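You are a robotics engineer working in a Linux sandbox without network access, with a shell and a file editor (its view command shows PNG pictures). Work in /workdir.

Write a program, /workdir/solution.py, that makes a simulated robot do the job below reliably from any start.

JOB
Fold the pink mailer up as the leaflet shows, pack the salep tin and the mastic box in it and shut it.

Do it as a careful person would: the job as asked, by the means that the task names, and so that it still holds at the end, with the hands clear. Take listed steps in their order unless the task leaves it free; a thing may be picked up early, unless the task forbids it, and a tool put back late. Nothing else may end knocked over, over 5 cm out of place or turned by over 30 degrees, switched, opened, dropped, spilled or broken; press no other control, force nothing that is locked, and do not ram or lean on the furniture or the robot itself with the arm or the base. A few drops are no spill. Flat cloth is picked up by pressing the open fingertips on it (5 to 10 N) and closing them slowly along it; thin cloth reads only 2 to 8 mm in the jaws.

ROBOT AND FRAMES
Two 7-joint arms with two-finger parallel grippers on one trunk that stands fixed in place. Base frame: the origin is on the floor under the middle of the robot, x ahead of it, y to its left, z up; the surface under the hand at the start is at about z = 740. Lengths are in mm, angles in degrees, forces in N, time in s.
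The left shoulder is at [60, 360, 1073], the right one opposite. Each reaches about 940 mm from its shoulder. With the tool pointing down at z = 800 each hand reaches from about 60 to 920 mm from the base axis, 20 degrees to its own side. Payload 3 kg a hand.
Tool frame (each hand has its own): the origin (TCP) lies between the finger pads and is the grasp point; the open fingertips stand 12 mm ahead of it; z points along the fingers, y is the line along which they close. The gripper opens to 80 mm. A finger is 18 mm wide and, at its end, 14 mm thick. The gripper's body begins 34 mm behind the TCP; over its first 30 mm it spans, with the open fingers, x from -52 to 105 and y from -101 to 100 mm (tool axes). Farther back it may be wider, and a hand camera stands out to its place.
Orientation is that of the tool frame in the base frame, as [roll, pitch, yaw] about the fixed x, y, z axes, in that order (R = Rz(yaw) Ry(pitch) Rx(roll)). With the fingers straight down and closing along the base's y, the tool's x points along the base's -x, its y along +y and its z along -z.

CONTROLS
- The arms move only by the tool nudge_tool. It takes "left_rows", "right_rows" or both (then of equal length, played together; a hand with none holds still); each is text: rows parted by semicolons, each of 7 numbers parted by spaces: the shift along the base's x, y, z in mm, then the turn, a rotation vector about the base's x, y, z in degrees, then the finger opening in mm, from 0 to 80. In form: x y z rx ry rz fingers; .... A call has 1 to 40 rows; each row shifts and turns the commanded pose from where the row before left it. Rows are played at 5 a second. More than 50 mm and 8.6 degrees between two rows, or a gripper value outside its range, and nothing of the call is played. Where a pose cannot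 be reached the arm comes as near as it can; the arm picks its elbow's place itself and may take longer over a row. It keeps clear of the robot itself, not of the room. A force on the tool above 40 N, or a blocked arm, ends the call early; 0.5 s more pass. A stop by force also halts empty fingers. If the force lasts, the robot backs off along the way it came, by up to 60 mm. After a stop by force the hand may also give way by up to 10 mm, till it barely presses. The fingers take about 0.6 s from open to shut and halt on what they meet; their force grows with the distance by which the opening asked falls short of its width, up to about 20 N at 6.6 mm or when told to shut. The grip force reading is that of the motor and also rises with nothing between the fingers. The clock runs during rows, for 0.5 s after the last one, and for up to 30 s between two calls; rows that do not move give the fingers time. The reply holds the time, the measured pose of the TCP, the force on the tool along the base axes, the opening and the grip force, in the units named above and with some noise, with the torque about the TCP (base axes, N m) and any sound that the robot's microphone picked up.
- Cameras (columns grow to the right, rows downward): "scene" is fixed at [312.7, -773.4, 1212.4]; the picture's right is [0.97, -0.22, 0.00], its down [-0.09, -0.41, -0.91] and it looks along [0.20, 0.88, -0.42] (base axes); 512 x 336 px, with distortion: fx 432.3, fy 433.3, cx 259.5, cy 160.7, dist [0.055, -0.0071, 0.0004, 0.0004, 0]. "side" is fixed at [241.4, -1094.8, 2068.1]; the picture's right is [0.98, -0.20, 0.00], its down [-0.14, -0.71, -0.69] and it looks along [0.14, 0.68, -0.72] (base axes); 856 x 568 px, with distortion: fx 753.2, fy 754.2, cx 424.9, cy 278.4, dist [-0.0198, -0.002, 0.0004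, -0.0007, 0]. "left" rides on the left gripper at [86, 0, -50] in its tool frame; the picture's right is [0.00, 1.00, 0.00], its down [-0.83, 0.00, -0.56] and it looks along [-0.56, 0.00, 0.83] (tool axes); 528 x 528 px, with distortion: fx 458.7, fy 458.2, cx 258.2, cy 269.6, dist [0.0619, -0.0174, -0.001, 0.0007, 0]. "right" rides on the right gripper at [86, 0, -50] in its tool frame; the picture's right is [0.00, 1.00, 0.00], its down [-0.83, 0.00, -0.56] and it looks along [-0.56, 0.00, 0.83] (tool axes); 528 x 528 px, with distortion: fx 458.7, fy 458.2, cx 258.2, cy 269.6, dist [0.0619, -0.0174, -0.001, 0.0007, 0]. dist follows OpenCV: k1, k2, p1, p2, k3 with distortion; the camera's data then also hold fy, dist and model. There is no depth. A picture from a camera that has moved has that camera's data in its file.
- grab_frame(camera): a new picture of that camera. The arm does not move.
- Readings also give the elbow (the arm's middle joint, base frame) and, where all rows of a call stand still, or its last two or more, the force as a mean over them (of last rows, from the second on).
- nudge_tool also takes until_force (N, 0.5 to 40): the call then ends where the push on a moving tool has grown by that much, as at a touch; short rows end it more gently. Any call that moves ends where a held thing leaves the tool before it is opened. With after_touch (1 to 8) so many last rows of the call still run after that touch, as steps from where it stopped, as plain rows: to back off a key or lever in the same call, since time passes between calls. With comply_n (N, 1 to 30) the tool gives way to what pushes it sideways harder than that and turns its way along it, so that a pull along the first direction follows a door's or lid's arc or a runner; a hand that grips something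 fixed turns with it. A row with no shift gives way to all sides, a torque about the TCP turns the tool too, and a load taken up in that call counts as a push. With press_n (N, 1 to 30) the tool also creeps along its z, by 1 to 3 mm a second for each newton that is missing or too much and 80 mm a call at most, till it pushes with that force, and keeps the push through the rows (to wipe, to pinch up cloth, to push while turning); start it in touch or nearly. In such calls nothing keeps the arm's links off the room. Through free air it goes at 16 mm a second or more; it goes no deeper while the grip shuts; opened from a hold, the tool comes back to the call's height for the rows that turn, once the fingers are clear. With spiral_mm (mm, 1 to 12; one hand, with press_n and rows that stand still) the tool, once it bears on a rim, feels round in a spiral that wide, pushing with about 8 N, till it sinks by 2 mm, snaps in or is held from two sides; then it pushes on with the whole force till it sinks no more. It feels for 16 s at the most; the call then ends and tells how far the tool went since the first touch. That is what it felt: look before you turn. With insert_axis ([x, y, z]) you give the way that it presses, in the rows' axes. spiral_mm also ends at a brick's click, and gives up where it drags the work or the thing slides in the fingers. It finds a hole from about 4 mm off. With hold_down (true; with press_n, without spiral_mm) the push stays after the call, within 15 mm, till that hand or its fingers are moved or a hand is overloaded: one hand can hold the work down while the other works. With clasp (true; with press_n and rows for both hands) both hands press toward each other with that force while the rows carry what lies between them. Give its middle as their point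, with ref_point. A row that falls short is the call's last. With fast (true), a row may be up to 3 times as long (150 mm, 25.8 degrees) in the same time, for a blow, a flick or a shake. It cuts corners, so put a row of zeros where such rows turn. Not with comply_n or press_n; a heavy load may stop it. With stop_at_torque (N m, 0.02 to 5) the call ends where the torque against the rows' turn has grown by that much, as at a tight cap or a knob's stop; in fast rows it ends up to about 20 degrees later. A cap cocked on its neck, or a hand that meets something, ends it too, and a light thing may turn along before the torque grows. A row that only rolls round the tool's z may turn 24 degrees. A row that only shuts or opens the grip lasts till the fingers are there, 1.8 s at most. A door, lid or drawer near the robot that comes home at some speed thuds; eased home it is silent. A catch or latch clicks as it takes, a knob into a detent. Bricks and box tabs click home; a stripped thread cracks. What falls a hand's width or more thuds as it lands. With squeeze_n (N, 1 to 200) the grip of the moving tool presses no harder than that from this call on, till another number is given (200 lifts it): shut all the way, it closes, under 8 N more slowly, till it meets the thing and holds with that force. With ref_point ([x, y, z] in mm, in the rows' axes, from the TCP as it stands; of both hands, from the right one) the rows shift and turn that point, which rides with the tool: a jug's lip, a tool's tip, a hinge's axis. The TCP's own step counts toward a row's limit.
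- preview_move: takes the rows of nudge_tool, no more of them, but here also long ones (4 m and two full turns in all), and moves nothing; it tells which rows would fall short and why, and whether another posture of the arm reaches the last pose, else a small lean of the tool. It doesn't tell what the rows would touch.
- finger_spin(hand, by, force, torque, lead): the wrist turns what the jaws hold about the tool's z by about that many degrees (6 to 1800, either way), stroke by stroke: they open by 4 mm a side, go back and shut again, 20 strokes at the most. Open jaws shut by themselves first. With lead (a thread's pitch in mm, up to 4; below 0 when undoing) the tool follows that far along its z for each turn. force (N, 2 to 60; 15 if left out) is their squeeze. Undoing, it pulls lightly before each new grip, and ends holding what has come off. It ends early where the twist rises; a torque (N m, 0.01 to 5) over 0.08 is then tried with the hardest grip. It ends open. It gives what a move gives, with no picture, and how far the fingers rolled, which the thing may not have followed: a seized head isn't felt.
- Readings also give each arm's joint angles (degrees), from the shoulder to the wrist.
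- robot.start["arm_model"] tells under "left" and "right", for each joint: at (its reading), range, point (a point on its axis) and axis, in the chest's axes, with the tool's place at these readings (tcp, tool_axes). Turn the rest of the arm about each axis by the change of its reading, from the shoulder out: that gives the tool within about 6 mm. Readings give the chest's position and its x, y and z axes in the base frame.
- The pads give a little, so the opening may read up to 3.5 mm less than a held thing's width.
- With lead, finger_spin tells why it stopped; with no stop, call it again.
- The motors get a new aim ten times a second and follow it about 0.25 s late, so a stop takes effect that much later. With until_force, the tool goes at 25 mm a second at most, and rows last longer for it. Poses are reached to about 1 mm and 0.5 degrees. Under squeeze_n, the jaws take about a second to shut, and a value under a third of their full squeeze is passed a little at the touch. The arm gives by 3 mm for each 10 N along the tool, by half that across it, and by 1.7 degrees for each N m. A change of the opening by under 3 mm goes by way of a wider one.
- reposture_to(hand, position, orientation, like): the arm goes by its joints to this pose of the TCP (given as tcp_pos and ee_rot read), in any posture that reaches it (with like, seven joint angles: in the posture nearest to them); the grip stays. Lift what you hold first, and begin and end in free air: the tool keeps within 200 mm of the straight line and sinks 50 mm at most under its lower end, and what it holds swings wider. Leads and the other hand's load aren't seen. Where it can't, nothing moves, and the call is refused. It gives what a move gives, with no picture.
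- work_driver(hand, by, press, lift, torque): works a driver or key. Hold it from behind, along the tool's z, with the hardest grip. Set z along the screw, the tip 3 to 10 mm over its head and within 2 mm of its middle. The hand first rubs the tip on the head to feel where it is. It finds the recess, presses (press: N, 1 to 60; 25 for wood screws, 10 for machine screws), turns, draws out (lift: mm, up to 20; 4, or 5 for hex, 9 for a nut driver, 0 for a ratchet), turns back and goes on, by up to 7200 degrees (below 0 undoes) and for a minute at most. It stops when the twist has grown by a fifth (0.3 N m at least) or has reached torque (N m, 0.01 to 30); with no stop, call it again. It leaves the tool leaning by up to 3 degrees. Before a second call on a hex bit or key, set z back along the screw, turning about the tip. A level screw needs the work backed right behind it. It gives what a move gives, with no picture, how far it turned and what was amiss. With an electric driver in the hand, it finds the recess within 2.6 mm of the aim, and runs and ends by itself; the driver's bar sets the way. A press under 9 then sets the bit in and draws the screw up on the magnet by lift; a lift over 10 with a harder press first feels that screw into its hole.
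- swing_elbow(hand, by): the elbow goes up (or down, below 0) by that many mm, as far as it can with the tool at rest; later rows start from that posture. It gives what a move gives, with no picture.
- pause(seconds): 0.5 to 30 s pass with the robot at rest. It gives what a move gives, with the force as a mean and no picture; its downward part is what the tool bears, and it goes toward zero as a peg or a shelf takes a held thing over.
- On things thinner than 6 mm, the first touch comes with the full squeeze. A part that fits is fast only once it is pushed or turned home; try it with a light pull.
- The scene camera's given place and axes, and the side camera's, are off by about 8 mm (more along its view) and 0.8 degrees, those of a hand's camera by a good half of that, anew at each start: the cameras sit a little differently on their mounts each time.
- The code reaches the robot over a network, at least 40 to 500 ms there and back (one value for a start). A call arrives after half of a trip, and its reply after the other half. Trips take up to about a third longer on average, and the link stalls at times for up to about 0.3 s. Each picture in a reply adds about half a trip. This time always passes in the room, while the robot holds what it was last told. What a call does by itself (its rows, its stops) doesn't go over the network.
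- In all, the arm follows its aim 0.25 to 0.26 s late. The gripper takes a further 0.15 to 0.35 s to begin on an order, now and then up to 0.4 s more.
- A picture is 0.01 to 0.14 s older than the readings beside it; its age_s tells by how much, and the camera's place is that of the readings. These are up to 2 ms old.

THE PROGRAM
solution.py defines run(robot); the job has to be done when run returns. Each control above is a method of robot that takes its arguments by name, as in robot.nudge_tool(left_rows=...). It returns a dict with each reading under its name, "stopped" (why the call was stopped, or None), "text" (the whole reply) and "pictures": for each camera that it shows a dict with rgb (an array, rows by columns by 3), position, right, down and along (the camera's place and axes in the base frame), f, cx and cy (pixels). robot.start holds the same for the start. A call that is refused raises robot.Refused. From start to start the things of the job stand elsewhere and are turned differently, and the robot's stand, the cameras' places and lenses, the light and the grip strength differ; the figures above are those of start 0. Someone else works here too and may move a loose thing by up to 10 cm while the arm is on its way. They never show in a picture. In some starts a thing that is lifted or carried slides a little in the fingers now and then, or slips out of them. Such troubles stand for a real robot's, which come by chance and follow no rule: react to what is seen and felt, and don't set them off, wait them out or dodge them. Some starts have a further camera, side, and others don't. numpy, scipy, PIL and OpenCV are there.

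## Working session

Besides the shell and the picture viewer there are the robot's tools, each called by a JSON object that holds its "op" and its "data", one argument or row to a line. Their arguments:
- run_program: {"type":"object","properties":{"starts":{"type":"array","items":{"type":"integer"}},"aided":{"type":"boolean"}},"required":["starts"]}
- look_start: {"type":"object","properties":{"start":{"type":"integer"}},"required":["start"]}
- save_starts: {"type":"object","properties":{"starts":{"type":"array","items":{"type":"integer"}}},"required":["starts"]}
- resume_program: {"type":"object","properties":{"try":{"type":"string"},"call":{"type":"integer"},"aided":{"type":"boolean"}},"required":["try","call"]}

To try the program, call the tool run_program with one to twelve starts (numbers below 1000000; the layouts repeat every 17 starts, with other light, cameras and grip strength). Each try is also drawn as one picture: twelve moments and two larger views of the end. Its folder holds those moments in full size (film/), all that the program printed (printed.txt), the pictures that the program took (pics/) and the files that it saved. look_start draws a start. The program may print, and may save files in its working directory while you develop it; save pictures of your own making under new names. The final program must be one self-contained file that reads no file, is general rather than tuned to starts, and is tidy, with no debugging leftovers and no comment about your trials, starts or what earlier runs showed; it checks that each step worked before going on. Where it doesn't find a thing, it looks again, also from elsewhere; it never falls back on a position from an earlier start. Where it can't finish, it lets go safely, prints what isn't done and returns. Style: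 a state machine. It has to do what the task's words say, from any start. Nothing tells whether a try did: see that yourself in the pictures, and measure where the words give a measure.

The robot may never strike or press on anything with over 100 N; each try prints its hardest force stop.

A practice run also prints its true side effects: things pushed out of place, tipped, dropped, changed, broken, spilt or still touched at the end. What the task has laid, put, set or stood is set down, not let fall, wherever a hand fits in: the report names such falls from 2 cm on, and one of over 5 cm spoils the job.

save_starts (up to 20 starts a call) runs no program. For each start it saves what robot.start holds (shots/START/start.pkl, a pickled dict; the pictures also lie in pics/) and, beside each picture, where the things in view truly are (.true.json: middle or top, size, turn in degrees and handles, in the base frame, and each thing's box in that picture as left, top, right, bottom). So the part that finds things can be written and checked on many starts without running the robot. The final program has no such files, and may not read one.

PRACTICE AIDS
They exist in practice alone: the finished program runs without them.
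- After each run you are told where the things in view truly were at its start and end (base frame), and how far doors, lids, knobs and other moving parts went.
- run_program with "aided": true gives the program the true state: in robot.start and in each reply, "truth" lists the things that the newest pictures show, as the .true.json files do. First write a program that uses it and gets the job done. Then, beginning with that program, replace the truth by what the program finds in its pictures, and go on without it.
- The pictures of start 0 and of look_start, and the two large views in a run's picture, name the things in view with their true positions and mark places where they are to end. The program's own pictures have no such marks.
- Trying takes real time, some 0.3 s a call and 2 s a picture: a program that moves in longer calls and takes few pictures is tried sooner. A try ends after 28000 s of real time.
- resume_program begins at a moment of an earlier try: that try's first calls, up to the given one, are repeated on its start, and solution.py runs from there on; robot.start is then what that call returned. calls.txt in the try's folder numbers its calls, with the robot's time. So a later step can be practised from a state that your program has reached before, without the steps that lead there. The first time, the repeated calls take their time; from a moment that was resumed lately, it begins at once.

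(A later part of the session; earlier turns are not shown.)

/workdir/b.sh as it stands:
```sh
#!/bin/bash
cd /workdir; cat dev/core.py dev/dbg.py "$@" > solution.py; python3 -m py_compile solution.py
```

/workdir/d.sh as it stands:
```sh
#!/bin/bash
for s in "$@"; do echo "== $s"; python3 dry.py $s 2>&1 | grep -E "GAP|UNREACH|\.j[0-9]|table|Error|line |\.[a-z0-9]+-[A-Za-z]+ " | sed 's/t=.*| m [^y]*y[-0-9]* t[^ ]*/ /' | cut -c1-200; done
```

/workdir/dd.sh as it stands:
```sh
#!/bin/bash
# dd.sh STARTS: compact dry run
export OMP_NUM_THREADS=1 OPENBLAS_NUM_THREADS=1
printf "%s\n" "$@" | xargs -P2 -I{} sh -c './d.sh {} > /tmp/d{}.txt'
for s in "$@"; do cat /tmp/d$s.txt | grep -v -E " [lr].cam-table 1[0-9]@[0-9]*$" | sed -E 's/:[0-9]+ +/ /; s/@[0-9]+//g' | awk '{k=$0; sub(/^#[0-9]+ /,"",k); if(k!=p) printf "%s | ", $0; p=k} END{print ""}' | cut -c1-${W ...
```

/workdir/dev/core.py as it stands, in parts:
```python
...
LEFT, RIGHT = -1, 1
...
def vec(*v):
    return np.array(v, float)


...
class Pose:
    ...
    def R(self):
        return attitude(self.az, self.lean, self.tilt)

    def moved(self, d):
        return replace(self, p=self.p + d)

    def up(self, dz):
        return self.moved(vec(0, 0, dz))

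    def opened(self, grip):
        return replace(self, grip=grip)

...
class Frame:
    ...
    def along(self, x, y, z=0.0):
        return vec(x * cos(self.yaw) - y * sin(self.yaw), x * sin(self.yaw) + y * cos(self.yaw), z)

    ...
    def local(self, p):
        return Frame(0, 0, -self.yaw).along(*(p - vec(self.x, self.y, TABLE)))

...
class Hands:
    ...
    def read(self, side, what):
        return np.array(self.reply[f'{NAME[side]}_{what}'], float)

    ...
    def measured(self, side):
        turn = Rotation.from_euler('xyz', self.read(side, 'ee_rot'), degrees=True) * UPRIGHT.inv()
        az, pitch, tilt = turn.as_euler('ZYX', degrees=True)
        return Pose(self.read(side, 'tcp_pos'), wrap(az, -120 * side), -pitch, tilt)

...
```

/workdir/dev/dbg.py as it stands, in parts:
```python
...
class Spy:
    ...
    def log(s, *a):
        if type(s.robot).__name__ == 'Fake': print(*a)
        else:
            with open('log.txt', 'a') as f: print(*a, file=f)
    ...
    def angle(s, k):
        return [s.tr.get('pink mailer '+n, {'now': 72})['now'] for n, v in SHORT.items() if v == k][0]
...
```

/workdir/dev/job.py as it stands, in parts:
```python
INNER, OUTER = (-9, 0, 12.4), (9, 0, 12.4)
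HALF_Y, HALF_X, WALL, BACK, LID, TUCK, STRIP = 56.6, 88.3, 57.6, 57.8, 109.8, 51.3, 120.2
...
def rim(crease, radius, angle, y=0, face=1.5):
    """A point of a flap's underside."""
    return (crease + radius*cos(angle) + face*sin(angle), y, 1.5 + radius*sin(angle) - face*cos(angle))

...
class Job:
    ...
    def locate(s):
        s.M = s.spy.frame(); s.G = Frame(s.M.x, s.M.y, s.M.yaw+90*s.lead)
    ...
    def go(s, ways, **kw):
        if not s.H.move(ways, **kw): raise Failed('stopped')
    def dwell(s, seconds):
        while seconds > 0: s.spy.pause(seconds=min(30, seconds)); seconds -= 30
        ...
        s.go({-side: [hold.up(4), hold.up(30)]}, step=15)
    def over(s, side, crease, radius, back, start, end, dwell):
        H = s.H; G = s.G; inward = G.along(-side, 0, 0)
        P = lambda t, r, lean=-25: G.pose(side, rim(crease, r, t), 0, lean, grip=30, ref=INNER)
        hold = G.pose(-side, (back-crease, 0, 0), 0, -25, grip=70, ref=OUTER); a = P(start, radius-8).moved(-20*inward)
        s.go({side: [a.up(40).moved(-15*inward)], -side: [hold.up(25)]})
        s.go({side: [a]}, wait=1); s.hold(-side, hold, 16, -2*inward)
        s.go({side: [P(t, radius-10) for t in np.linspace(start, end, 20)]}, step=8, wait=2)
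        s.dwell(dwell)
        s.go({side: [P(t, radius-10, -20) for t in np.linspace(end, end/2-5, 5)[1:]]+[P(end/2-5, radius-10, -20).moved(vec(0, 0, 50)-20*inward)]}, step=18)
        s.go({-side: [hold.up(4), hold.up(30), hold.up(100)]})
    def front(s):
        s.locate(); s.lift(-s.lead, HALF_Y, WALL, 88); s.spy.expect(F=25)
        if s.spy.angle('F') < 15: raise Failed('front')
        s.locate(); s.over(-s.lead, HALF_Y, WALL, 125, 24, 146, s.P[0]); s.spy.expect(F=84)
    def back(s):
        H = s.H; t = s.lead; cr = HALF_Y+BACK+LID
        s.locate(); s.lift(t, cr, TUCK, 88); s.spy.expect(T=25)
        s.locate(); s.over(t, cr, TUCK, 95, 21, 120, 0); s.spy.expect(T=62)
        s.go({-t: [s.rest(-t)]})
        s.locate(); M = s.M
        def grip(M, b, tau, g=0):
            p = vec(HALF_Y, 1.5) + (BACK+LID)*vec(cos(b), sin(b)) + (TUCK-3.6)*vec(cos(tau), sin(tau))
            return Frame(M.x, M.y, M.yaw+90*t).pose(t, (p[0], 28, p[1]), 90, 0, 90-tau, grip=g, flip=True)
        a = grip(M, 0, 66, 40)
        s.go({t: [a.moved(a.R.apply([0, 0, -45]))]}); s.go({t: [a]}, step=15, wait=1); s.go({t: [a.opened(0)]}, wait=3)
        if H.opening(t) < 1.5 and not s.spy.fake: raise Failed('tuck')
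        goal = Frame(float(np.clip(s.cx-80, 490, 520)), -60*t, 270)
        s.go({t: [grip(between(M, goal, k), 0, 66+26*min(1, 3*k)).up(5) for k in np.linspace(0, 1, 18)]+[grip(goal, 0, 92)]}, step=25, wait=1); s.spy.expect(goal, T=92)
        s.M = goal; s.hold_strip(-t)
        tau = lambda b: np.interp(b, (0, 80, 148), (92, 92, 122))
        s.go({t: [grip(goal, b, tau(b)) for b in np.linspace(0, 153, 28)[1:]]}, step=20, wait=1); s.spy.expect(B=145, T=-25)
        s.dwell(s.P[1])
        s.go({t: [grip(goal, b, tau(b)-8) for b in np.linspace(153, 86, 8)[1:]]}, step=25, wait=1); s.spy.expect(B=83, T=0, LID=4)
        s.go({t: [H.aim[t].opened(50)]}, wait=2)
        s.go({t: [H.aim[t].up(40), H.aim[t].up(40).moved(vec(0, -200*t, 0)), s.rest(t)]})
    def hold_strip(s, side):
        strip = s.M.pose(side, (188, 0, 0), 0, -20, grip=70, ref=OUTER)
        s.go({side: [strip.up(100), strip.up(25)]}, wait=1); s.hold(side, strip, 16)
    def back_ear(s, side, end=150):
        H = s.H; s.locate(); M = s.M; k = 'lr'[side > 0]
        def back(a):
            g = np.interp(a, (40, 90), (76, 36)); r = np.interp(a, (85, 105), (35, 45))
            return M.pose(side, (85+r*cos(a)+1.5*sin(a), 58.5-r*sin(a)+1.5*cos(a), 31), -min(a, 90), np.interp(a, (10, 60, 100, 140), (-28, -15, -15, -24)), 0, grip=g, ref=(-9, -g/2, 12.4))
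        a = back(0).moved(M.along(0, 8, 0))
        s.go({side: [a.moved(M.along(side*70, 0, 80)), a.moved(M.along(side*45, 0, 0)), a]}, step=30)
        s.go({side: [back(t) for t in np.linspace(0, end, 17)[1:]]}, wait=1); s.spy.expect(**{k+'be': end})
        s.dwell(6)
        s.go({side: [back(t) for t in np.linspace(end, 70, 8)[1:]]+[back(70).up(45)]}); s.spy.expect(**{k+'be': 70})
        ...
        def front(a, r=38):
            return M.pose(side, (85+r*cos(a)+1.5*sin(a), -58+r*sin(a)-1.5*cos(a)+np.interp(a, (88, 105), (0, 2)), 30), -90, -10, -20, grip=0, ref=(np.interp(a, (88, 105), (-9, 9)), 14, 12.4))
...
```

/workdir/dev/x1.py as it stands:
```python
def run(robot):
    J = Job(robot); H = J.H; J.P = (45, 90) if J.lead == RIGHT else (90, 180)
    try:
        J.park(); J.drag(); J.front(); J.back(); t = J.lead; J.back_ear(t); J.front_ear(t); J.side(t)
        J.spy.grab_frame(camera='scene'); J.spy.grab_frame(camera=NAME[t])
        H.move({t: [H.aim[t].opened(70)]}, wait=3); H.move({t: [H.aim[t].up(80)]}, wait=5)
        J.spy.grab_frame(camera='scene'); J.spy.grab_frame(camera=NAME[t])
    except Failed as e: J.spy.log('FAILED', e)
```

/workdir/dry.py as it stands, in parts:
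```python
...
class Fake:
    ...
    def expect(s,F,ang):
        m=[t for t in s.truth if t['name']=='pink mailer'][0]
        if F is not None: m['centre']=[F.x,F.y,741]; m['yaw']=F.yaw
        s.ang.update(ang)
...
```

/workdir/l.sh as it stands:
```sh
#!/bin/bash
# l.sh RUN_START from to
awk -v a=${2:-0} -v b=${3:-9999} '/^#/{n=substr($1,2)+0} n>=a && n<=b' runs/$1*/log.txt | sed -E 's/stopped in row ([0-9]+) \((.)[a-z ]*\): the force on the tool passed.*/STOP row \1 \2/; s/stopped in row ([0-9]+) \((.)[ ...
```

```bash
cd /workdir && for s in 15 9; do W=200 ./l.sh 047_start$s 25 | grep -v -E "^[0-9]+ (bear|touch|hold|pry|lift)|^error"; done
```

```text
30 over L[-0.1 -151.6 67.4] f[-0.3 -0.5 0.5] g30.2 R[1.8 65.3 40.1] f[0.4 0.3 0.3] g70 | F=27 | m 600 77 y180 
31 over L[-0.1 -136.5 27.7] f[-0.8 -0.0 0.2] g30 | F=27 | m 600 77 y180 
35 over L[-0.5 -39.6 38.1] f[1.1 -11.7 2.9] g30 | F=140 B=2 lfe=-6 rfe=-6 | m 601 74 743 y179 t2 
36 dwell | F=142 B=2 lfe=-10 rfe=-10 | m 601 74 743 y179 t2 
37 dwell | F=142 B=2 lfe=-11 rfe=-11 | m 601 74 743 y179 t2 
38 over L[1.5 -110.4 103.8] f[-0.2 0.7 -0.8] g29 | F=84 | m 601 75 y179 
39 over R[3.2 64.4 115.1] f[0.7 0.4 -0.1] g70 | F=84 | m 601 76 y179 
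59 over L[-0.8 132.7 39.9] f[0.3 0.0 0.5] g70.0 R[-0.8 314.0 63.1] f[-0.1 -0.4 0.1] g30 | F=84 T=27 | m 600 76 y180 
60 over R[0.2 298.8 24.7] f[-0.2 -0.2 -0.1] g30 | F=84 T=27 | m 600 76 y180 
68 over R[0.0 218.8 47.5] f[-1.3 3.5 -0.4] g30 | F=84 T=117 | m 600 76 y180 
69 over R[0.4 282.1 94.5] f[0.6 -0.4 0.1] g30 | F=84 T=60 | m 600 76 y180 
70 over L[-0.6 132.2 114.6] f[-0.3 0.5 0.2] g70 | F=84 T=60 | m 600 76 y180 
71 back L[61.5 -251.7 230.5] f[0.8 0.5 -0.1] g70 | F=84 T=60 | m 600 76 y180 
72 back R[-28.0 262.2 86.8] f[-0.1 0.4 0.5] g40 | F=84 T=60 | m 600 76 y180 
73 back R[-28.5 243.0 45.8] f[0.7 -0.2 -0.7] g40 | F=84 T=60 | m 600 76 y180 
74 back R[-28.5 244.0 45.9] f[0.3 -0.3 -0.2] g2 | F=84 T=66 | m 600 77 y180 
75 back R[-28.1 222.5 50.6] f[0.0 0.8 -0.1] g2 | T=91 | m 520 -60 y-90 
81 back R[-29.2 -116.4 119.6] f[1.1 2.1 0.9] g2 | F=84 B=138 LID=22 T=-36 lbe=-4 | m 518 -61 y-90 
82 dwell | F=84 B=139 LID=20 T=-36 lbe=-7 | m 518 -61 y-90 
83 dwell | F=84 B=140 LID=20 T=-36 lbe=-7 | m 518 -61 y-90 
84 dwell | F=84 B=140 LID=20 T=-36 lbe=-7 | m 518 -61 y-90 
85 back R[-28.4 72.4 218.1] f[-0.5 0.1 -1.0] g1 | F=84 B=80 LID=8 T=-1 lbe=-1 rbe=-1 | m 518 -61 y-90 
86 back R[-28.3 71.7 218.1] f[-0.6 0.2 -0.4] g49 | F=84 B=80 LID=8 T=-1 lbe=-1 rbe=-1 | m 518 -61 y-90 
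87 back R[269.9 21.3 230.4] f[0.6 -0.1 -0.2] g49 | F=84 B=80 LID=8 lbe=-1 | m 518 -61 y-90 
88 back_ear R[134.6 30.0 38.8] f[0.1 -0.1 -0.1] g75 | B=80 lbe=-1 rbe=-1 | m 518 -61 y-90 
89 back_ear R[28.6 21.6 40.6] f[0.3 -0.0 0.6] g35 | F=84 B=76 LID=8 lbe=-1 rbe=145 | m 518 -61 y-90 
90 dwell | F=84 B=75 LID=8 lbe=-1 rbe=145 | m 518 -61 y-90 
91 back_ear R[78.5 5.5 88.6] f[-1.0 -0.9 -0.2] g52 | B=75 LID=8 lbe=-1 rbe=85 | m 518 -61 y-90 
92 front_ear R[140.2 -79.8 37.2] f[-0.1 -0.7 -0.2] g0 | F=84 lbe=-1 rbe=85 | m 518 -61 y-90 
93 front_ear R[114.5 -32.3 36.5] f[0.7 -1.0 0.1] g0 | F=87 rfe=71 lbe=-1 rbe=85 | m 518 -61 y-90 
94 front_ear R[71.4 -27.5 40.5] f[0.7 0.1 0.4] g0 | F=81 B=75 rfe=142 lbe=-1 rbe=85 | m 518 -61 y-90 
95 dwell | F=81 B=75 rfe=143 lbe=-1 rbe=85 | m 518 -61 y-90 
96 front_ear R[120.5 -34.1 81.5] f[-0.2 -0.5 0.8] g0 | F=81 rfe=84 lbe=-1 rbe=85 | m 518 -61 y-90 
97 side R[228.5 -1.2 39.3] f[0.8 0.2 -0.4] g0 | rfe=84 lbe=-1 rbe=85 | m 518 -61 y-90 
106 side R[215.6 -0.3 51.3] f[2.3 -0.8 0.5] g0 | rfe=84 lbe=-1 rbe=85 ro=11 rt=9 ri=8 | m 518 -61 y-90 
107 side R[192.2 -0.6 87.5] f[1.2 1.2 0.1] g0 | rfe=84 lbe=-1 rbe=85 ro=30 rt=13 ri=12 | m 519 -61 y-90 
108 side R[232.9 -1.3 16.5] f[-0.3 0.7 0.6] g0 | rfe=84 lbe=-1 rbe=85 ro=9 | m 519 -61 y-90 
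109 side R[212.4 -0.3 40.5] f[0.3 -0.3 0.3] g0 | rfe=84 lbe=-1 rbe=85 ro=19 rt=4 ri=3 | m 518 -61 y-90 
110 side R[192.4 -0.8 73.4] f[1.3 -0.3 -0.1] g0 | rfe=84 lbe=-1 rbe=85 lo=1 ro=30 rt=9 ri=8 | m 519 -61 744 y-90 t1 
111 side R[152.9 -0.7 104.5] f[1.5 0.6 -0.3] g0 | rfe=84 lbe=-1 rbe=85 lo=2 ro=55 rt=8 ri=8 | m 519 -61 745 y-90 t2 
112 side R[122.0 -2.0 110.1] f[0.9 -0.1 0.5] g39 | LID=8 rfe=89 lbe=-1 rbe=88 lo=1 ro=86 rt=6 ri=6 | m 519 -61 743 y-90 t1 
113 side R[106.3 -1.1 100.5] f[1.8 2.2 0.7] g65 | LID=8 rfe=107 lbe=-1 rbe=100 ro=93 rt=25 ri=13 | m 518 -61 743 y-90 t1 
114 side R[91.4 -0.7 77.4] f[2.1 -0.3 2.0] g65 | F=81 rfe=108 lbe=-1 rbe=103 ro=93 rt=59 ri=13 | m 518 -61 y-90 
115 side R[73.0 -1.4 58.9] f[0.1 0.3 3.8] g56 | F=81 rfe=106 lbe=-1 rbe=104 ro=93 rt=59 ri=48 | m 518 -61 y-90 
116 side L[-183.6 0.9 49.9] f[-0.0 -0.2 -1.4] g70 | F=80 rfe=103 lbe=-1 rbe=102 ro=92 rt=59 ri=49 | m 518 -61 y-90 
117 side R[69.7 -3.5 42.8] f[-0.1 0.0 2.1] g42 | F=80 B=76 rfe=91 lbe=-1 rbe=94 ro=90 rt=52 ri=83 | m 519 -66 y-90 
118 side R[76.2 -3.5 39.2] f[0.6 -0.4 12.2] g29 | F=80 B=77 rfe=89 lbe=-1 rbe=89 ro=89 rt=45 ri=106 | m 519 -64 y-90 
119 side R[76.6 -3.7 38.0] f[1.6 -0.7 7.5] g27 | F=80 B=77 rfe=89 lbe=-1 rbe=89 ro=89 rt=44 ri=109 | m 521 -62 y-90 
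120 side R[79.4 -3.9 37.4] f[1.9 -1.2 6.0] g22 | F=80 B=78 rfe=89 lbe=-1 rbe=89 ro=90 rt=46 ri=114 | m 521 -63 y-89 
121 side R[84.3 -3.9 36.8] f[0.7 -0.0 1.9] g9 | F=81 B=79 rfe=90 lbe=-1 rbe=90 ro=90 rt=53 ri=124 | m 521 -63 y-90 
122 side R[85.2 -3.0 36.4] f[2.2 -1.7 13.3] g9 | F=81 B=80 rfe=90 lbe=-1 rbe=90 ro=90 rt=56 ri=122 | m 521 -62 y-90 
123 side R[85.4 -2.8 36.2] f[3.9 -5.9 21.6] g8 | F=81 rfe=90 lbe=-1 rbe=90 ro=90 rt=58 ri=122 | m 521 -62 y-90 
124 run | F=81 rfe=90 lbe=-1 rbe=90 ro=90 rt=58 ri=121 | m 521 -62 y-90 scene
125 run | F=81 rfe=90 lbe=-1 rbe=90 ro=90 rt=58 ri=121 | m 521 -62 y-90 right
126 run R[77.1 -4.3 36.4] f[0.2 -0.3 0.5] g70 | F=81 B=81 rfe=84 lbe=-1 rbe=85 ro=64 rt=33 ri=78 | m 521 -70 y-89 
127 run R[85.4 -4.9 109.8] f[0.3 0.8 0.8] g70 | LID=7 rfe=84 lbe=-1 rbe=85 ro=52 rt=31 ri=71 | m 522 -61 y-89 
128 run | LID=7 rfe=84 lbe=-1 rbe=85 ro=52 rt=31 ri=71 | m 522 -61 y-89 scene
129 run | LID=7 rfe=84 lbe=-1 rbe=85 ro=52 rt=31 ri=71 | m 522 -61 y-89 right
31 over L[-1.4 64.7 40.3] f[0.6 -0.6 0.9] g69.5 R[-0.2 -151.3 66.9] f[0.9 -0.2 -0.6] g30 | F=24 | m 535 -54 y-3 
32 over R[-1.2 -135.8 26.9] f[0.7 0.8 0.1] g30 | F=24 | m 535 -54 y-3 
37 over R[-1.8 -38.9 38.4] f[-0.4 -11.1 2.7] g30 | F=140 B=2 lfe=-6 rfe=-6 | m 537 -51 743 y-2 t2 
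38 dwell | F=142 B=2 lfe=-11 rfe=-11 | m 537 -51 743 y-3 t1 
39 dwell | F=142 B=1 lfe=-11 rfe=-11 | m 537 -51 743 y-3 t1 
40 dwell | F=142 B=1 lfe=-11 rfe=-11 | m 537 -51 743 y-3 t1 
41 over R[-2.0 -111.7 103.4] f[0.4 -0.4 -0.8] g30 | F=84 | m 537 -51 y-3 
42 over L[-1.4 62.5 114.7] f[0.7 0.4 -0.8] g70 | F=84 | m 536 -51 y-3 
59 over L[0.4 313.4 62.7] f[-0.3 0.9 1.6] g30.2 R[1.6 131.7 40.3] f[-0.5 0.7 0.0] g70 | F=84 T=26 | m 536 -52 y-3 
60 over L[-0.3 298.6 22.9] f[0.1 0.2 0.7] g30 | F=84 T=26 | m 536 -52 y-3 
66 over L[-0.3 218.2 45.4] f[1.5 3.1 -0.2] g30 | F=84 T=120 | m 536 -52 y-3 
67 over L[-1.0 280.6 93.1] f[0.8 1.1 0.4] g30 | F=84 T=61 | m 536 -52 y-3 
68 over R[2.1 131.1 114.7] f[0.5 -0.5 0.0] g70 | F=84 T=61 | m 536 -52 y-3 
69 back R[18.6 -277.8 231.3] f[-0.3 0.1 -0.4] g70 | F=84 T=61 | m 536 -52 y-3 
70 back L[27.8 261.4 86.1] f[-0.0 0.2 -0.7] g39 | F=84 T=61 | m 536 -52 y-3 
71 back L[28.0 242.3 45.1] f[0.1 0.0 -0.3] g39 | F=84 T=61 | m 536 -52 y-3 
72 back L[28.0 243.4 45.1] f[0.0 -0.5 0.1] g2 | F=84 T=66 | m 536 -53 y-3 
73 back L[27.2 222.9 49.2] f[-1.2 -0.5 2.3] g2 | T=92 | m 490 57 y-90 
78 back L[26.2 -116.1 119.4] f[3.5 5.1 0.8] g2 | F=84 B=138 LID=21 T=-36 rbe=-4 ro=-3 ri=1 | m 489 57 743 y-90 t1 
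79 dwell | F=84 B=140 LID=19 T=-36 rbe=-8 ro=-3 ri=1 | m 489 57 743 y-90 t1 
80 dwell | F=84 B=140 LID=19 T=-36 rbe=-9 ro=-3 ri=1 | m 489 57 743 y-90 t1 
81 dwell | F=84 B=140 LID=19 T=-36 rbe=-9 ro=-2 ri=1 | m 489 58 y-90 t1 
82 dwell | F=84 B=140 LID=19 T=-36 rbe=-9 ro=-2 ri=1 | m 489 58 y-90 t1 
83 dwell | F=84 B=140 LID=18 T=-36 rbe=-9 ro=-2 ri=1 | m 489 58 y-90 t1 
84 dwell | F=84 B=140 LID=18 T=-36 rbe=-9 ro=-2 ri=1 | m 489 58 y-90 t1 
85 back L[27.2 72.3 216.9] f[1.1 0.6 -0.8] g2 | F=84 B=80 LID=8 T=-2 lbe=-1 rbe=-1 ro=-1 | m 489 58 y-90 
86 back L[28.1 71.6 217.5] f[-0.7 -0.8 -0.1] g49 | F=84 B=81 LID=8 T=-2 lbe=-1 rbe=-1 ro=-1 | m 489 58 y-90 
87 back L[-269.3 54.6 230.4] f[0.1 0.2 -0.3] g49 | F=84 B=81 LID=8 lbe=-1 rbe=-1 | m 489 58 y-90 
88 back_ear L[-132.9 30.4 37.5] f[-0.2 0.0 -0.4] g76 | B=81 lbe=-1 rbe=-1 | m 489 58 y-90 
89 back_ear L[-27.0 21.4 39.3] f[-0.5 -0.3 -0.3] g35 | F=84 B=75 LID=8 lbe=145 rbe=-1 | m 489 58 y-90 
90 dwell | F=84 B=75 LID=8 lbe=145 rbe=-1 | m 489 58 y-90 
91 back_ear L[-77.6 6.4 86.3] f[0.2 -0.4 -0.2] g52 | B=75 LID=8 lbe=85 rbe=-1 | m 489 58 y-90 
92 front_ear L[-139.3 -79.0 35.7] f[0.3 0.5 -0.5] g0 | F=84 lbe=85 rbe=-1 | m 489 58 y-90 
93 front_ear L[-113.1 -32.2 36.0] f[-0.4 -0.7 -0.7] g0 | F=88 lfe=73 lbe=85 rbe=-1 | m 489 58 y-90 
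94 front_ear L[-69.9 -29.5 38.7] f[-0.6 0.9 0.7] g0 | F=84 B=75 lfe=145 lbe=85 rbe=-1 | m 490 58 y-90 
95 dwell | F=84 B=75 lfe=145 lbe=85 rbe=-1 | m 490 58 y-90 
96 front_ear L[-120.4 -36.3 80.5] f[-0.8 0.7 -0.2] g0 | F=83 lfe=85 lbe=85 rbe=-1 | m 490 58 y-90 
97 side L[-226.2 1.0 38.2] f[-0.6 -0.1 1.0] g0 | lfe=85 lbe=85 rbe=-1 | m 490 58 y-90 
104 side L[-216.6 0.3 50.7] f[-2.9 -0.2 0.1] g0 | lfe=85 lbe=85 rbe=-1 lo=11 lt=8 li=8 | m 490 57 743 y-90 t1 
105 side L[-193.5 0.3 87.2] f[-2.3 -0.7 1.1] g0 | lfe=85 lbe=85 rbe=-1 lo=30 lt=12 li=11 | m 490 57 y-90 
106 side L[-231.7 0.5 16.0] f[0.4 -0.1 0.2] g0 | lfe=85 lbe=85 rbe=-1 lo=8 | m 490 57 y-90 
107 side L[-212.7 0.3 38.7] f[-1.4 -0.5 0.8] g0 | lfe=85 lbe=85 rbe=-1 lo=19 lt=4 li=3 | m 490 57 y-90 
108 side L[-193.2 0.6 72.5] f[-2.1 0.4 0.3] g0 | lfe=85 lbe=85 rbe=-1 lo=29 lt=8 li=7 ro=2 | m 490 57 745 y-90 t2 
109 side L[-153.5 0.2 103.4] f[-1.4 0.2 0.8] g0 | lfe=85 lbe=85 rbe=-1 lo=55 lt=9 li=8 ro=2 | m 490 57 744 y-90 t2 
110 side L[-122.8 -0.6 108.9] f[0.0 0.2 0.4] g40 | LID=7 lfe=89 lbe=88 rbe=-1 lo=86 lt=6 li=6 | m 490 57 y-90 t1 
111 side L[-105.8 -0.1 100.3] f[-2.7 0.0 1.5] g65 | LID=7 lfe=106 lbe=98 rbe=-1 lo=92 lt=26 li=13 ro=1 | m 490 57 743 y-90 t1 
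112 side L[-91.9 -0.3 76.6] f[-1.2 0.1 2.4] g65 | F=82 lfe=107 lbe=102 rbe=-1 lo=92 lt=60 li=13 | m 490 57 y-90 
113 side L[-72.2 -1.6 57.6] f[-0.4 -0.6 2.7] g56 | F=82 lfe=90 lbe=97 rbe=-1 lo=90 lt=58 li=53 | m 490 57 y-90 
114 side R[181.2 -0.1 51.8] f[0.3 0.1 -0.3] g70 | F=82 lfe=89 lbe=96 rbe=-1 lo=89 lt=58 li=53 | m 490 57 y-90 
115 side L[-71.0 -2.6 40.3] f[-0.8 -1.5 1.8] g40 | F=82 B=76 lfe=89 lbe=89 rbe=-1 lo=88 lt=49 li=90 | m 490 62 y-91 
116 side L[-75.7 -2.7 38.5] f[-0.7 0.1 1.3] g29 | F=82 B=76 lfe=89 lbe=89 rbe=-1 lo=89 lt=41 li=109 | m 491 60 y-90 stopped in row 6 (left hand): the held thing left the tool; the commanded pose is no
FAILED stopped
```

```bash
cd /workdir && python3 - <<'E'
s=open('dev/job.py').read()
a=s.index("    def over(s"); b=s.index("    def front(s)")
new='''    def crease(s, side, G, target):
        """Presses the wall under the fingertips down until it lies at the target angle."""
        H = s.H; inward = G.along(-side, 0, 0)
        for i in range(12):
            pose = H.measured(side); x, _, z = G.local(pose.p + pose.R.apply(INNER))
            u, w = side*x-HALF_Y, z-1.5; angle = np.degrees(np.arctan2(w, u) + 1.5/np.hypot(u, w)); force = H.read(side, 'force')
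            s.spy.log('crease %.1f r %.1f' % (angle, np.hypot(u, w)))
            if angle > target-1 or force[2] > 22 or s.spy.fake: break
            s.go({side: [H.aim[side].moved(vec(0, 0, -min(5, target-angle)) + inward*.4*(.35*force[2]+1+force @ inward))]}, step=2.5, wait=5)
        s.dwell(8)
        pose = H.measured(side); x, _, z = G.local(pose.p + pose.R.apply(INNER)); u, w = side*x-HALF_Y, z-1.5
        s.spy.log('creased %.1f' % np.degrees(np.arctan2(w, u) + 1.5/np.hypot(u, w)))
    def over(s, side, crease, radius, back, start, end, target=None):
        H = s.H; G = s.G; inward = G.along(-side, 0, 0)
        P = lambda t, r, lean=-25: G.pose(side, rim(crease, r, t), 0, lean, grip=30, ref=INNER)
        hold = G.pose(-side, (back-crease, 0, 0), 0, -25, grip=70, ref=OUTER); a = P(start, radius-8).moved(-20*inward)
        s.go({side: [a.up(40).moved(-15*inward)], -side: [hold.up(25)]})
        s.go({side: [a]}, wait=1); s.hold(-side, hold, 16, -2*inward)
        s.go({side: [P(t, radius-10) for t in np.linspace(start, end, 20)]}, step=8, wait=2)
        if target: s.crease(side, G, target)
        s.go({side: [P(t, radius-10, -20) for t in np.linspace(end, end/2-5, 5)[1:]]+[P(end/2-5, radius-10, -20).moved(vec(0, 0, 50)-20*inward)]}, step=18)
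        s.go({-side: [hold.up(4), hold.up(30), hold.up(100)]})
'''
s=s[:a]+new+s[b:]
s=s.replace("125, 24, 146, s.P[0])","125, 24, 136, s.P[0])").replace("95, 21, 120, 0)","95, 21, 120)")
a=s.index("        tau = lambda b: np.interp(b, (0, 80, 148)"); b=s.index("    def hold_strip(")
new='''        tau = lambda b: np.interp(b, (0, 80, 142), (92, 92, 120))
        s.go({t: [grip(goal, b, tau(b)) for b in np.linspace(0, 142, 26)[1:]]}, step=20, wait=1); s.spy.expect(B=138, T=-25)
        s.dwell(6)
        s.go({t: [grip(goal, b, tau(b)-10) for b in np.linspace(142, 80, 8)[1:]]}, step=25, wait=1); s.spy.expect(B=77, T=0, LID=2)
        s.go({t: [H.aim[t].opened(50)]}, wait=2)
        s.go({t: [H.aim[t].up(40), H.aim[t].up(40).moved(vec(0, -200*t, 0))]})
    def crease_back(s):
        H = s.H; t = s.lead; s.locate(); G = s.G
        P = lambda a, y=45: G.pose(t, rim(HALF_Y, 47, a, y), 0, np.interp(a, (70, 115), (-25, -8)), grip=30, ref=INNER)
        a = P(35).moved(G.along(t*30, 0, 0)); aside = G.along(0, -250, 0)
        s.go({t: [a.moved(aside).up(170), a.moved(aside).up(20), a]})
        for a0, a1 in ((35, 70), (70, 100), (100, 120), (120, 138)):
            s.go({t: [P(a) for a in np.linspace(a0, a1, 5)]}, step=10, wait=2); s.spy.expect(B=max(a1, 60+a1/2))
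        s.crease(t, G, s.P[1]); s.spy.expect(B=88)
        s.go({t: [P(a) for a in np.linspace(138, 35, 12)]+[a]}, step=15)
        s.go({t: [a.moved(aside).up(20), a.moved(aside).up(80)]})
'''
s=s[:a]+new+s[b:]
s=s.replace("end=150)","end=148)")
open('dev/job.py','w').write(s)
s=open('dev/x1.py').read()
s=s.replace("(45, 90) if J.lead == RIGHT else (90, 180)","(149, 150) if J.lead == RIGHT else (152, 153)").replace("J.back();","J.back(); J.crease_back();")
open('dev/x1.py','w').write(s)
E
./b.sh dev/job.py dev/x1.py; W=1200 ./dd.sh 15 9
```

```text
== 15 | #57 crease_back r.block-LID -8; r.l6-T 2 | #58 crease_back r.block-LID -13; r.slab-lw 2 | #59 crease_back r.block-LID -12; GAP 6 r.fore/l.fore | #60 crease_back GAP 3 r.slab/l.block; r.block-LID -9 | #62 crease_back GAP 3 r.slab/l.block; r.l7-LID -26; r.l7-T -45; r.slab-lw -18 | #65 back_ear r.cam-F 4 | #67 back_ear r.block-rw 5 | #87 side r.slab-rt 4; r.slab-ri 4 | #88 side r.slab-rt -1; r.slab-ri -1; r.slab-ro 1 | #89 side r.slab-ro 3; r.slab-rt 2; r.slab-ri 2 | #90 side r.slab-ro 3; r.slab-rt 3; r.slab-ri 3 | #92 side r.slab-ro -1; r.slab-rt -1; r.slab-ri -1 | #93 side r.slab-rfe 2; r.slab-ro -4; r.slab-rt -3; r.slab-ri -3 | #96 run r.slab-rfe 2; r.slab-ro -4; r.slab-rt -3; r.slab-ri -3 | 
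== 9 | #25 over GAP 7 l.fore/r.fore | #27 over GAP 7 r.fore/l.fore | #57 crease_back l.block-LID -8; l.l6-T 2 | #58 crease_back l.block-LID -13; GAP 6 l.fore/r.fore; l.slab-rw 2 | #59 crease_back GAP 5 l.fore/r.fore; l.block-LID -12 | #60 crease_back GAP 3 l.slab/r.block; l.block-LID -9 | #62 crease_back GAP 3 l.slab/r.block; l.l7-LID -26; l.l7-T -45; l.slab-rw -18 | #65 back_ear l.cam-F 4 | #67 back_ear l.block-lw 5 | #87 side l.slab-lt 4; l.slab-li 4 | #88 side l.slab-lt -1; l.slab-li -1; l.slab-lo 1 | #89 side l.slab-lo 3; l.slab-lt 2; l.slab-li 2 | #90 side l.slab-lo 3; l.slab-lt 3; l.slab-li 3 | #92 side l.slab-lo -1; l.slab-lt -1; l.slab-li -1 | #93 side l.slab-lfe 2; l.slab-lo -4; l.slab-lt -3; l.slab-li -3 | #96 run l.slab-lfe 2; l.slab-lo -4; l.slab-lt -3; l.slab-li -3 | 
```

```bash
cd /workdir && sed -i 's/P = lambda a, y=45: G.pose(t, rim(HALF_Y, 47, a, y), 0, np.interp(a, (70, 115), (-25, -8))/P = lambda a, y=34: G.pose(t, rim(HALF_Y, 47, a, y), 0, np.interp(a, (60, 115), (-31, -8))/' dev/job.py && ./b.sh dev/job.py dev/x1.py
```

```text
(no output)
```

{"op": "run_program", "data": {
  "starts": [15,9],
  "aided": true
}}

```text
start 15: the program ran to its end; ended at 348 s after 144 calls; force stops 0; side effects: none; picture: runs/048_start15/film.png
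truly, at the start (base frame, mm): pink mailer middle [599.0, 77.0, 741.0], turned 180.0 degrees; salep tin middle [537.0, 322.0, 748.0], turned 17.0 degrees; pink mailer inside top [599.0, 73.0, 743.0], turned 180.0 degrees; mastic box middle [590.0, -238.0, 748.0], turned 162.0 degrees; pink mailer tuck flap middle [598.0, -173.0, 741.0], turned to -0.0 degrees (shut 90.0, open 0.0); pink mailer lid middle [598.0, -93.0, 741.0], turned to -0.0 degrees (shut 90.0, open 0.0); pink mailer right lid wing middle [500.0, -93.0, 741.0], turned to 0.0 degrees (shut 90.0, open 0.0); pink mailer back wall middle [599.0, -9.0, 741.0], turned to -0.0 degrees (shut 90.0, open 0.0); pink mailer left lid wing middle [697.0, -94.0, 741.0], turned to 0.0 degrees (shut 90.0, open 0.0); pink mailer right front ear middle [489.0, 161.0, 741.0], turned to -0.0 degrees (shut 90.0, open 0.0); pink mailer right back ear middle [489.0, -7.0, 741.0], turned to 0.0 degrees (shut 90.0, open 0.0); pink mailer front wall middle [599.0, 162.0, 741.0], turned to 0.0 degrees (shut 90.0, open 0.0); pink mailer left back ear middle [709.0, -8.0, 741.0], turned to 0.0 degrees (shut 90.0, open 0.0); pink mailer right outer wall middle [482.0, 77.0, 741.0], turned to -0.0 degrees (shut 90.0, open 0.0); pink mailer right wall top middle [449.0, 77.0, 741.0], turned to 0.0 degrees (shut 90.0, open 0.0); pink mailer right inner wall middle [417.0, 77.0, 741.0], turned to 0.0 degrees (shut 90.0, open 0.0)
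truly, at the end (base frame, mm): pink mailer middle [520.0, -19.0, 764.0], turned -90.0 degrees; salep tin middle [537.0, 322.0, 748.0], turned 19.0 degrees; pink mailer inside top [524.0, -19.0, 765.0], turned -90.0 degrees; mastic box middle [599.0, -381.0, 748.0], turned 180.0 degrees; pink mailer left outer wall middle [519.0, 90.0, 764.0], turned to -51.4 degrees (shut 90.0, open 0.0); pink mailer left wall top middle [519.0, 115.0, 743.0], turned to 1.1 degrees (shut 90.0, open 0.0); pink mailer left inner wall middle [519.0, 146.0, 743.0], turned to 41.1 degrees (shut 90.0, open 0.0); pink mailer right lid wing middle [575.0, -139.0, 855.0], turned to -0.7 degrees (shut 90.0, open 0.0); pink mailer left front ear middle [453.0, 80.0, 814.0], turned to -25.1 degrees (shut 90.0, open 0.0); pink mailer left back ear middle [585.0, 81.0, 814.0], turned to -24.1 degrees (shut 90.0, open 0.0); pink mailer lid middle [574.0, -43.0, 874.0], turned to -0.6 degrees (shut 90.0, open 0.0); pink mailer right front ear middle [456.0, -131.0, 769.0], turned to -19.4 degrees (shut 90.0, open 0.0); pink mailer right back ear middle [586.0, -130.0, 769.0], turned to -24.0 degrees (shut 90.0, open 0.0); pink mailer right outer wall middle [520.0, -135.0, 744.0], turned to 8.4 degrees (shut 90.0, open 0.0); pink mailer right wall top middle [520.0, -167.0, 742.0], turned to 2.0 degrees (shut 90.0, open 0.0); pink mailer back wall middle [575.0, -25.0, 792.0], turned to 91.2 degrees (shut 90.0, open 0.0)
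truly, parts that move: pink mailer tuck flap turns from 90 (shut) to 0 (open) degrees: -0 at the start, -23.8 to 117.4 on the way, 1.8 at the end; pink mailer lid turns from 90 (shut) to 0 (open) degrees: -0 at the start, -3.2 to 9 on the way, -0.6 at the end; pink mailer right lid wing turns from 90 (shut) to 0 (open) degrees: 0 at the start, -6.6 to 0.3 on the way, -0.7 at the end; pink mailer back wall turns from 90 (shut) to 0 (open) degrees: -0 at the start, -0.1 to 153.4 on the way, 91.2 at the end; pink mailer left lid wing turns from 90 (shut) to 0 (open) degrees: 0 at the start, 0 to 0.3 on the way, 0.2 at the end; pink mailer right front ear turns from 90 (shut) to 0 (open) degrees: -0 at the start, -51.7 to -0 on the way, -19.4 at the end; pink mailer right back ear turns from 90 (shut) to 0 (open) degrees: 0 at the start, -48.7 to 0.2 on the way, -24 at the end; pink mailer front wall turns from 90 (shut) to 0 (open) degrees: 0 at the start, 0 to 154.5 on the way, 91.8 at the end

start 9: the program ran to its end; ended at 341 s after 140 calls; force stops 0; side effects: none; picture: runs/048_start9/film.png
truly, at the start (base frame, mm): pink mailer middle [505.0, -98.0, 741.0], turned -55.0 degrees; salep tin middle [405.0, 304.0, 748.0], turned -161.0 degrees; pink mailer inside top [508.0, -96.0, 743.0], turned -55.0 degrees; mastic box middle [366.0, -429.0, 748.0], turned 97.0 degrees; pink mailer left lid wing middle [588.0, 80.0, 741.0], turned to 0.0 degrees (shut 90.0, open 0.0); pink mailer tuck flap middle [710.0, 45.0, 741.0], turned to -0.0 degrees (shut 90.0, open 0.0); pink mailer lid middle [644.0, -1.0, 741.0], turned to -0.0 degrees (shut 90.0, open 0.0); pink mailer left back ear middle [511.0, 40.0, 741.0], turned to 0.0 degrees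 (shut 90.0, open 0.0); pink mailer right inner wall middle [609.0, -247.0, 741.0], turned to 0.0 degrees (shut 90.0, open 0.0); pink mailer right wall top middle [591.0, -221.0, 741.0], turned to 0.0 degrees (shut 90.0, open 0.0); pink mailer right front ear middle [499.0, -236.0, 741.0], turned to -0.0 degrees (shut 90.0, open 0.0); pink mailer right outer wall middle [572.0, -195.0, 741.0], turned to -0.0 degrees (shut 90.0, open 0.0); pink mailer back wall middle [575.0, -49.0, 741.0], turned to -0.0 degrees (shut 90.0, open 0.0); pink mailer right lid wing middle [701.0, -81.0, 741.0], turned to 0.0 degrees (shut 90.0, open 0.0); pink mailer right back ear middle [637.0, -140.0, 741.0], turned to 0.0 degrees (shut 90.0, open 0.0); pink mailer left outer wall middle [438.0, -2.0, 741.0], turned to -0.0 degrees (shut 90.0, open 0.0)
truly, at the end (base frame, mm): pink mailer middle [491.0, 53.0, 741.0], turned -93.0 degrees; salep tin middle [530.0, 381.0, 748.0], turned -180.0 degrees; pink mailer inside top [495.0, 53.0, 743.0], turned -93.0 degrees; mastic box middle [366.0, -429.0, 748.0], turned 97.0 degrees; pink mailer left inner wall middle [497.0, 152.0, 805.0], turned to 1.5 degrees (shut 90.0, open 0.0); pink mailer right inner wall middle [481.0, -128.0, 742.0], turned to 0.2 degrees (shut 90.0, open 0.0); pink mailer right wall top middle [483.0, -96.0, 742.0], turned to -0.2 degrees (shut 90.0, open 0.0); pink mailer left wall top middle [498.0, 178.0, 786.0], turned to 96.2 degrees (shut 90.0, open 0.0); pink mailer left lid wing middle [568.0, 148.0, 854.0], turned to 0.7 degrees (shut 90.0, open 0.0); pink mailer right outer wall middle [485.0, -64.0, 742.0], turned to 0.6 degrees (shut 90.0, open 0.0); pink mailer left outer wall middle [497.0,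 162.0, 763.0], turned to 47.0 degrees (shut 90.0, open 0.0); pink mailer right back ear middle [559.0, -56.0, 767.0], turned to -34.5 degrees (shut 90.0, open 0.0); pink mailer left front ear middle [424.0, 164.0, 767.0], turned to -30.7 degrees (shut 90.0, open 0.0); pink mailer right front ear middle [413.0, -49.0, 767.0], turned to -29.2 degrees (shut 90.0, open 0.0); pink mailer left back ear middle [571.0, 154.0, 767.0], turned to -34.9 degrees (shut 90.0, open 0.0); pink mailer right lid wing middle [557.0, -49.0, 854.0], turned to 0.1 degrees (shut 90.0, open 0.0)
truly, parts that move: pink mailer left lid wing turns from 90 (shut) to 0 (open) degrees: 0 at the start, 0 to 0.9 on the way, 0.7 at the end; pink mailer tuck flap turns from 90 (shut) to 0 (open) degrees: -0 at the start, -25.2 to 119.1 on the way, 1.3 at the end; pink mailer lid turns from 90 (shut) to 0 (open) degrees: -0 at the start, -7.4 to 9.8 on the way, -0.1 at the end; pink mailer left back ear turns from 90 (shut) to 0 (open) degrees: 0 at the start, -66.7 to 0.2 on the way, -34.9 at the end; pink mailer right inner wall turns from 90 (shut) to 0 (open) degrees: 0 at the start, 0 to 0.4 on the way, 0.2 at the end; pink mailer right wall top turns from 90 (shut) to 0 (open) degrees: 0 at the start, -0.3 to 0.3 on the way, -0.2 at the end; pink mailer right front ear turns from 90 (shut) to 0 (open) degrees: -0 at the start, -57.4 to -0 on the way, -29.2 at the end; pink mailer right outer wall turns from 90 (shut) to 0 (open) degrees: -0 at the start, -0.6 to 2.4 on the way, 0.6 at the end
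```

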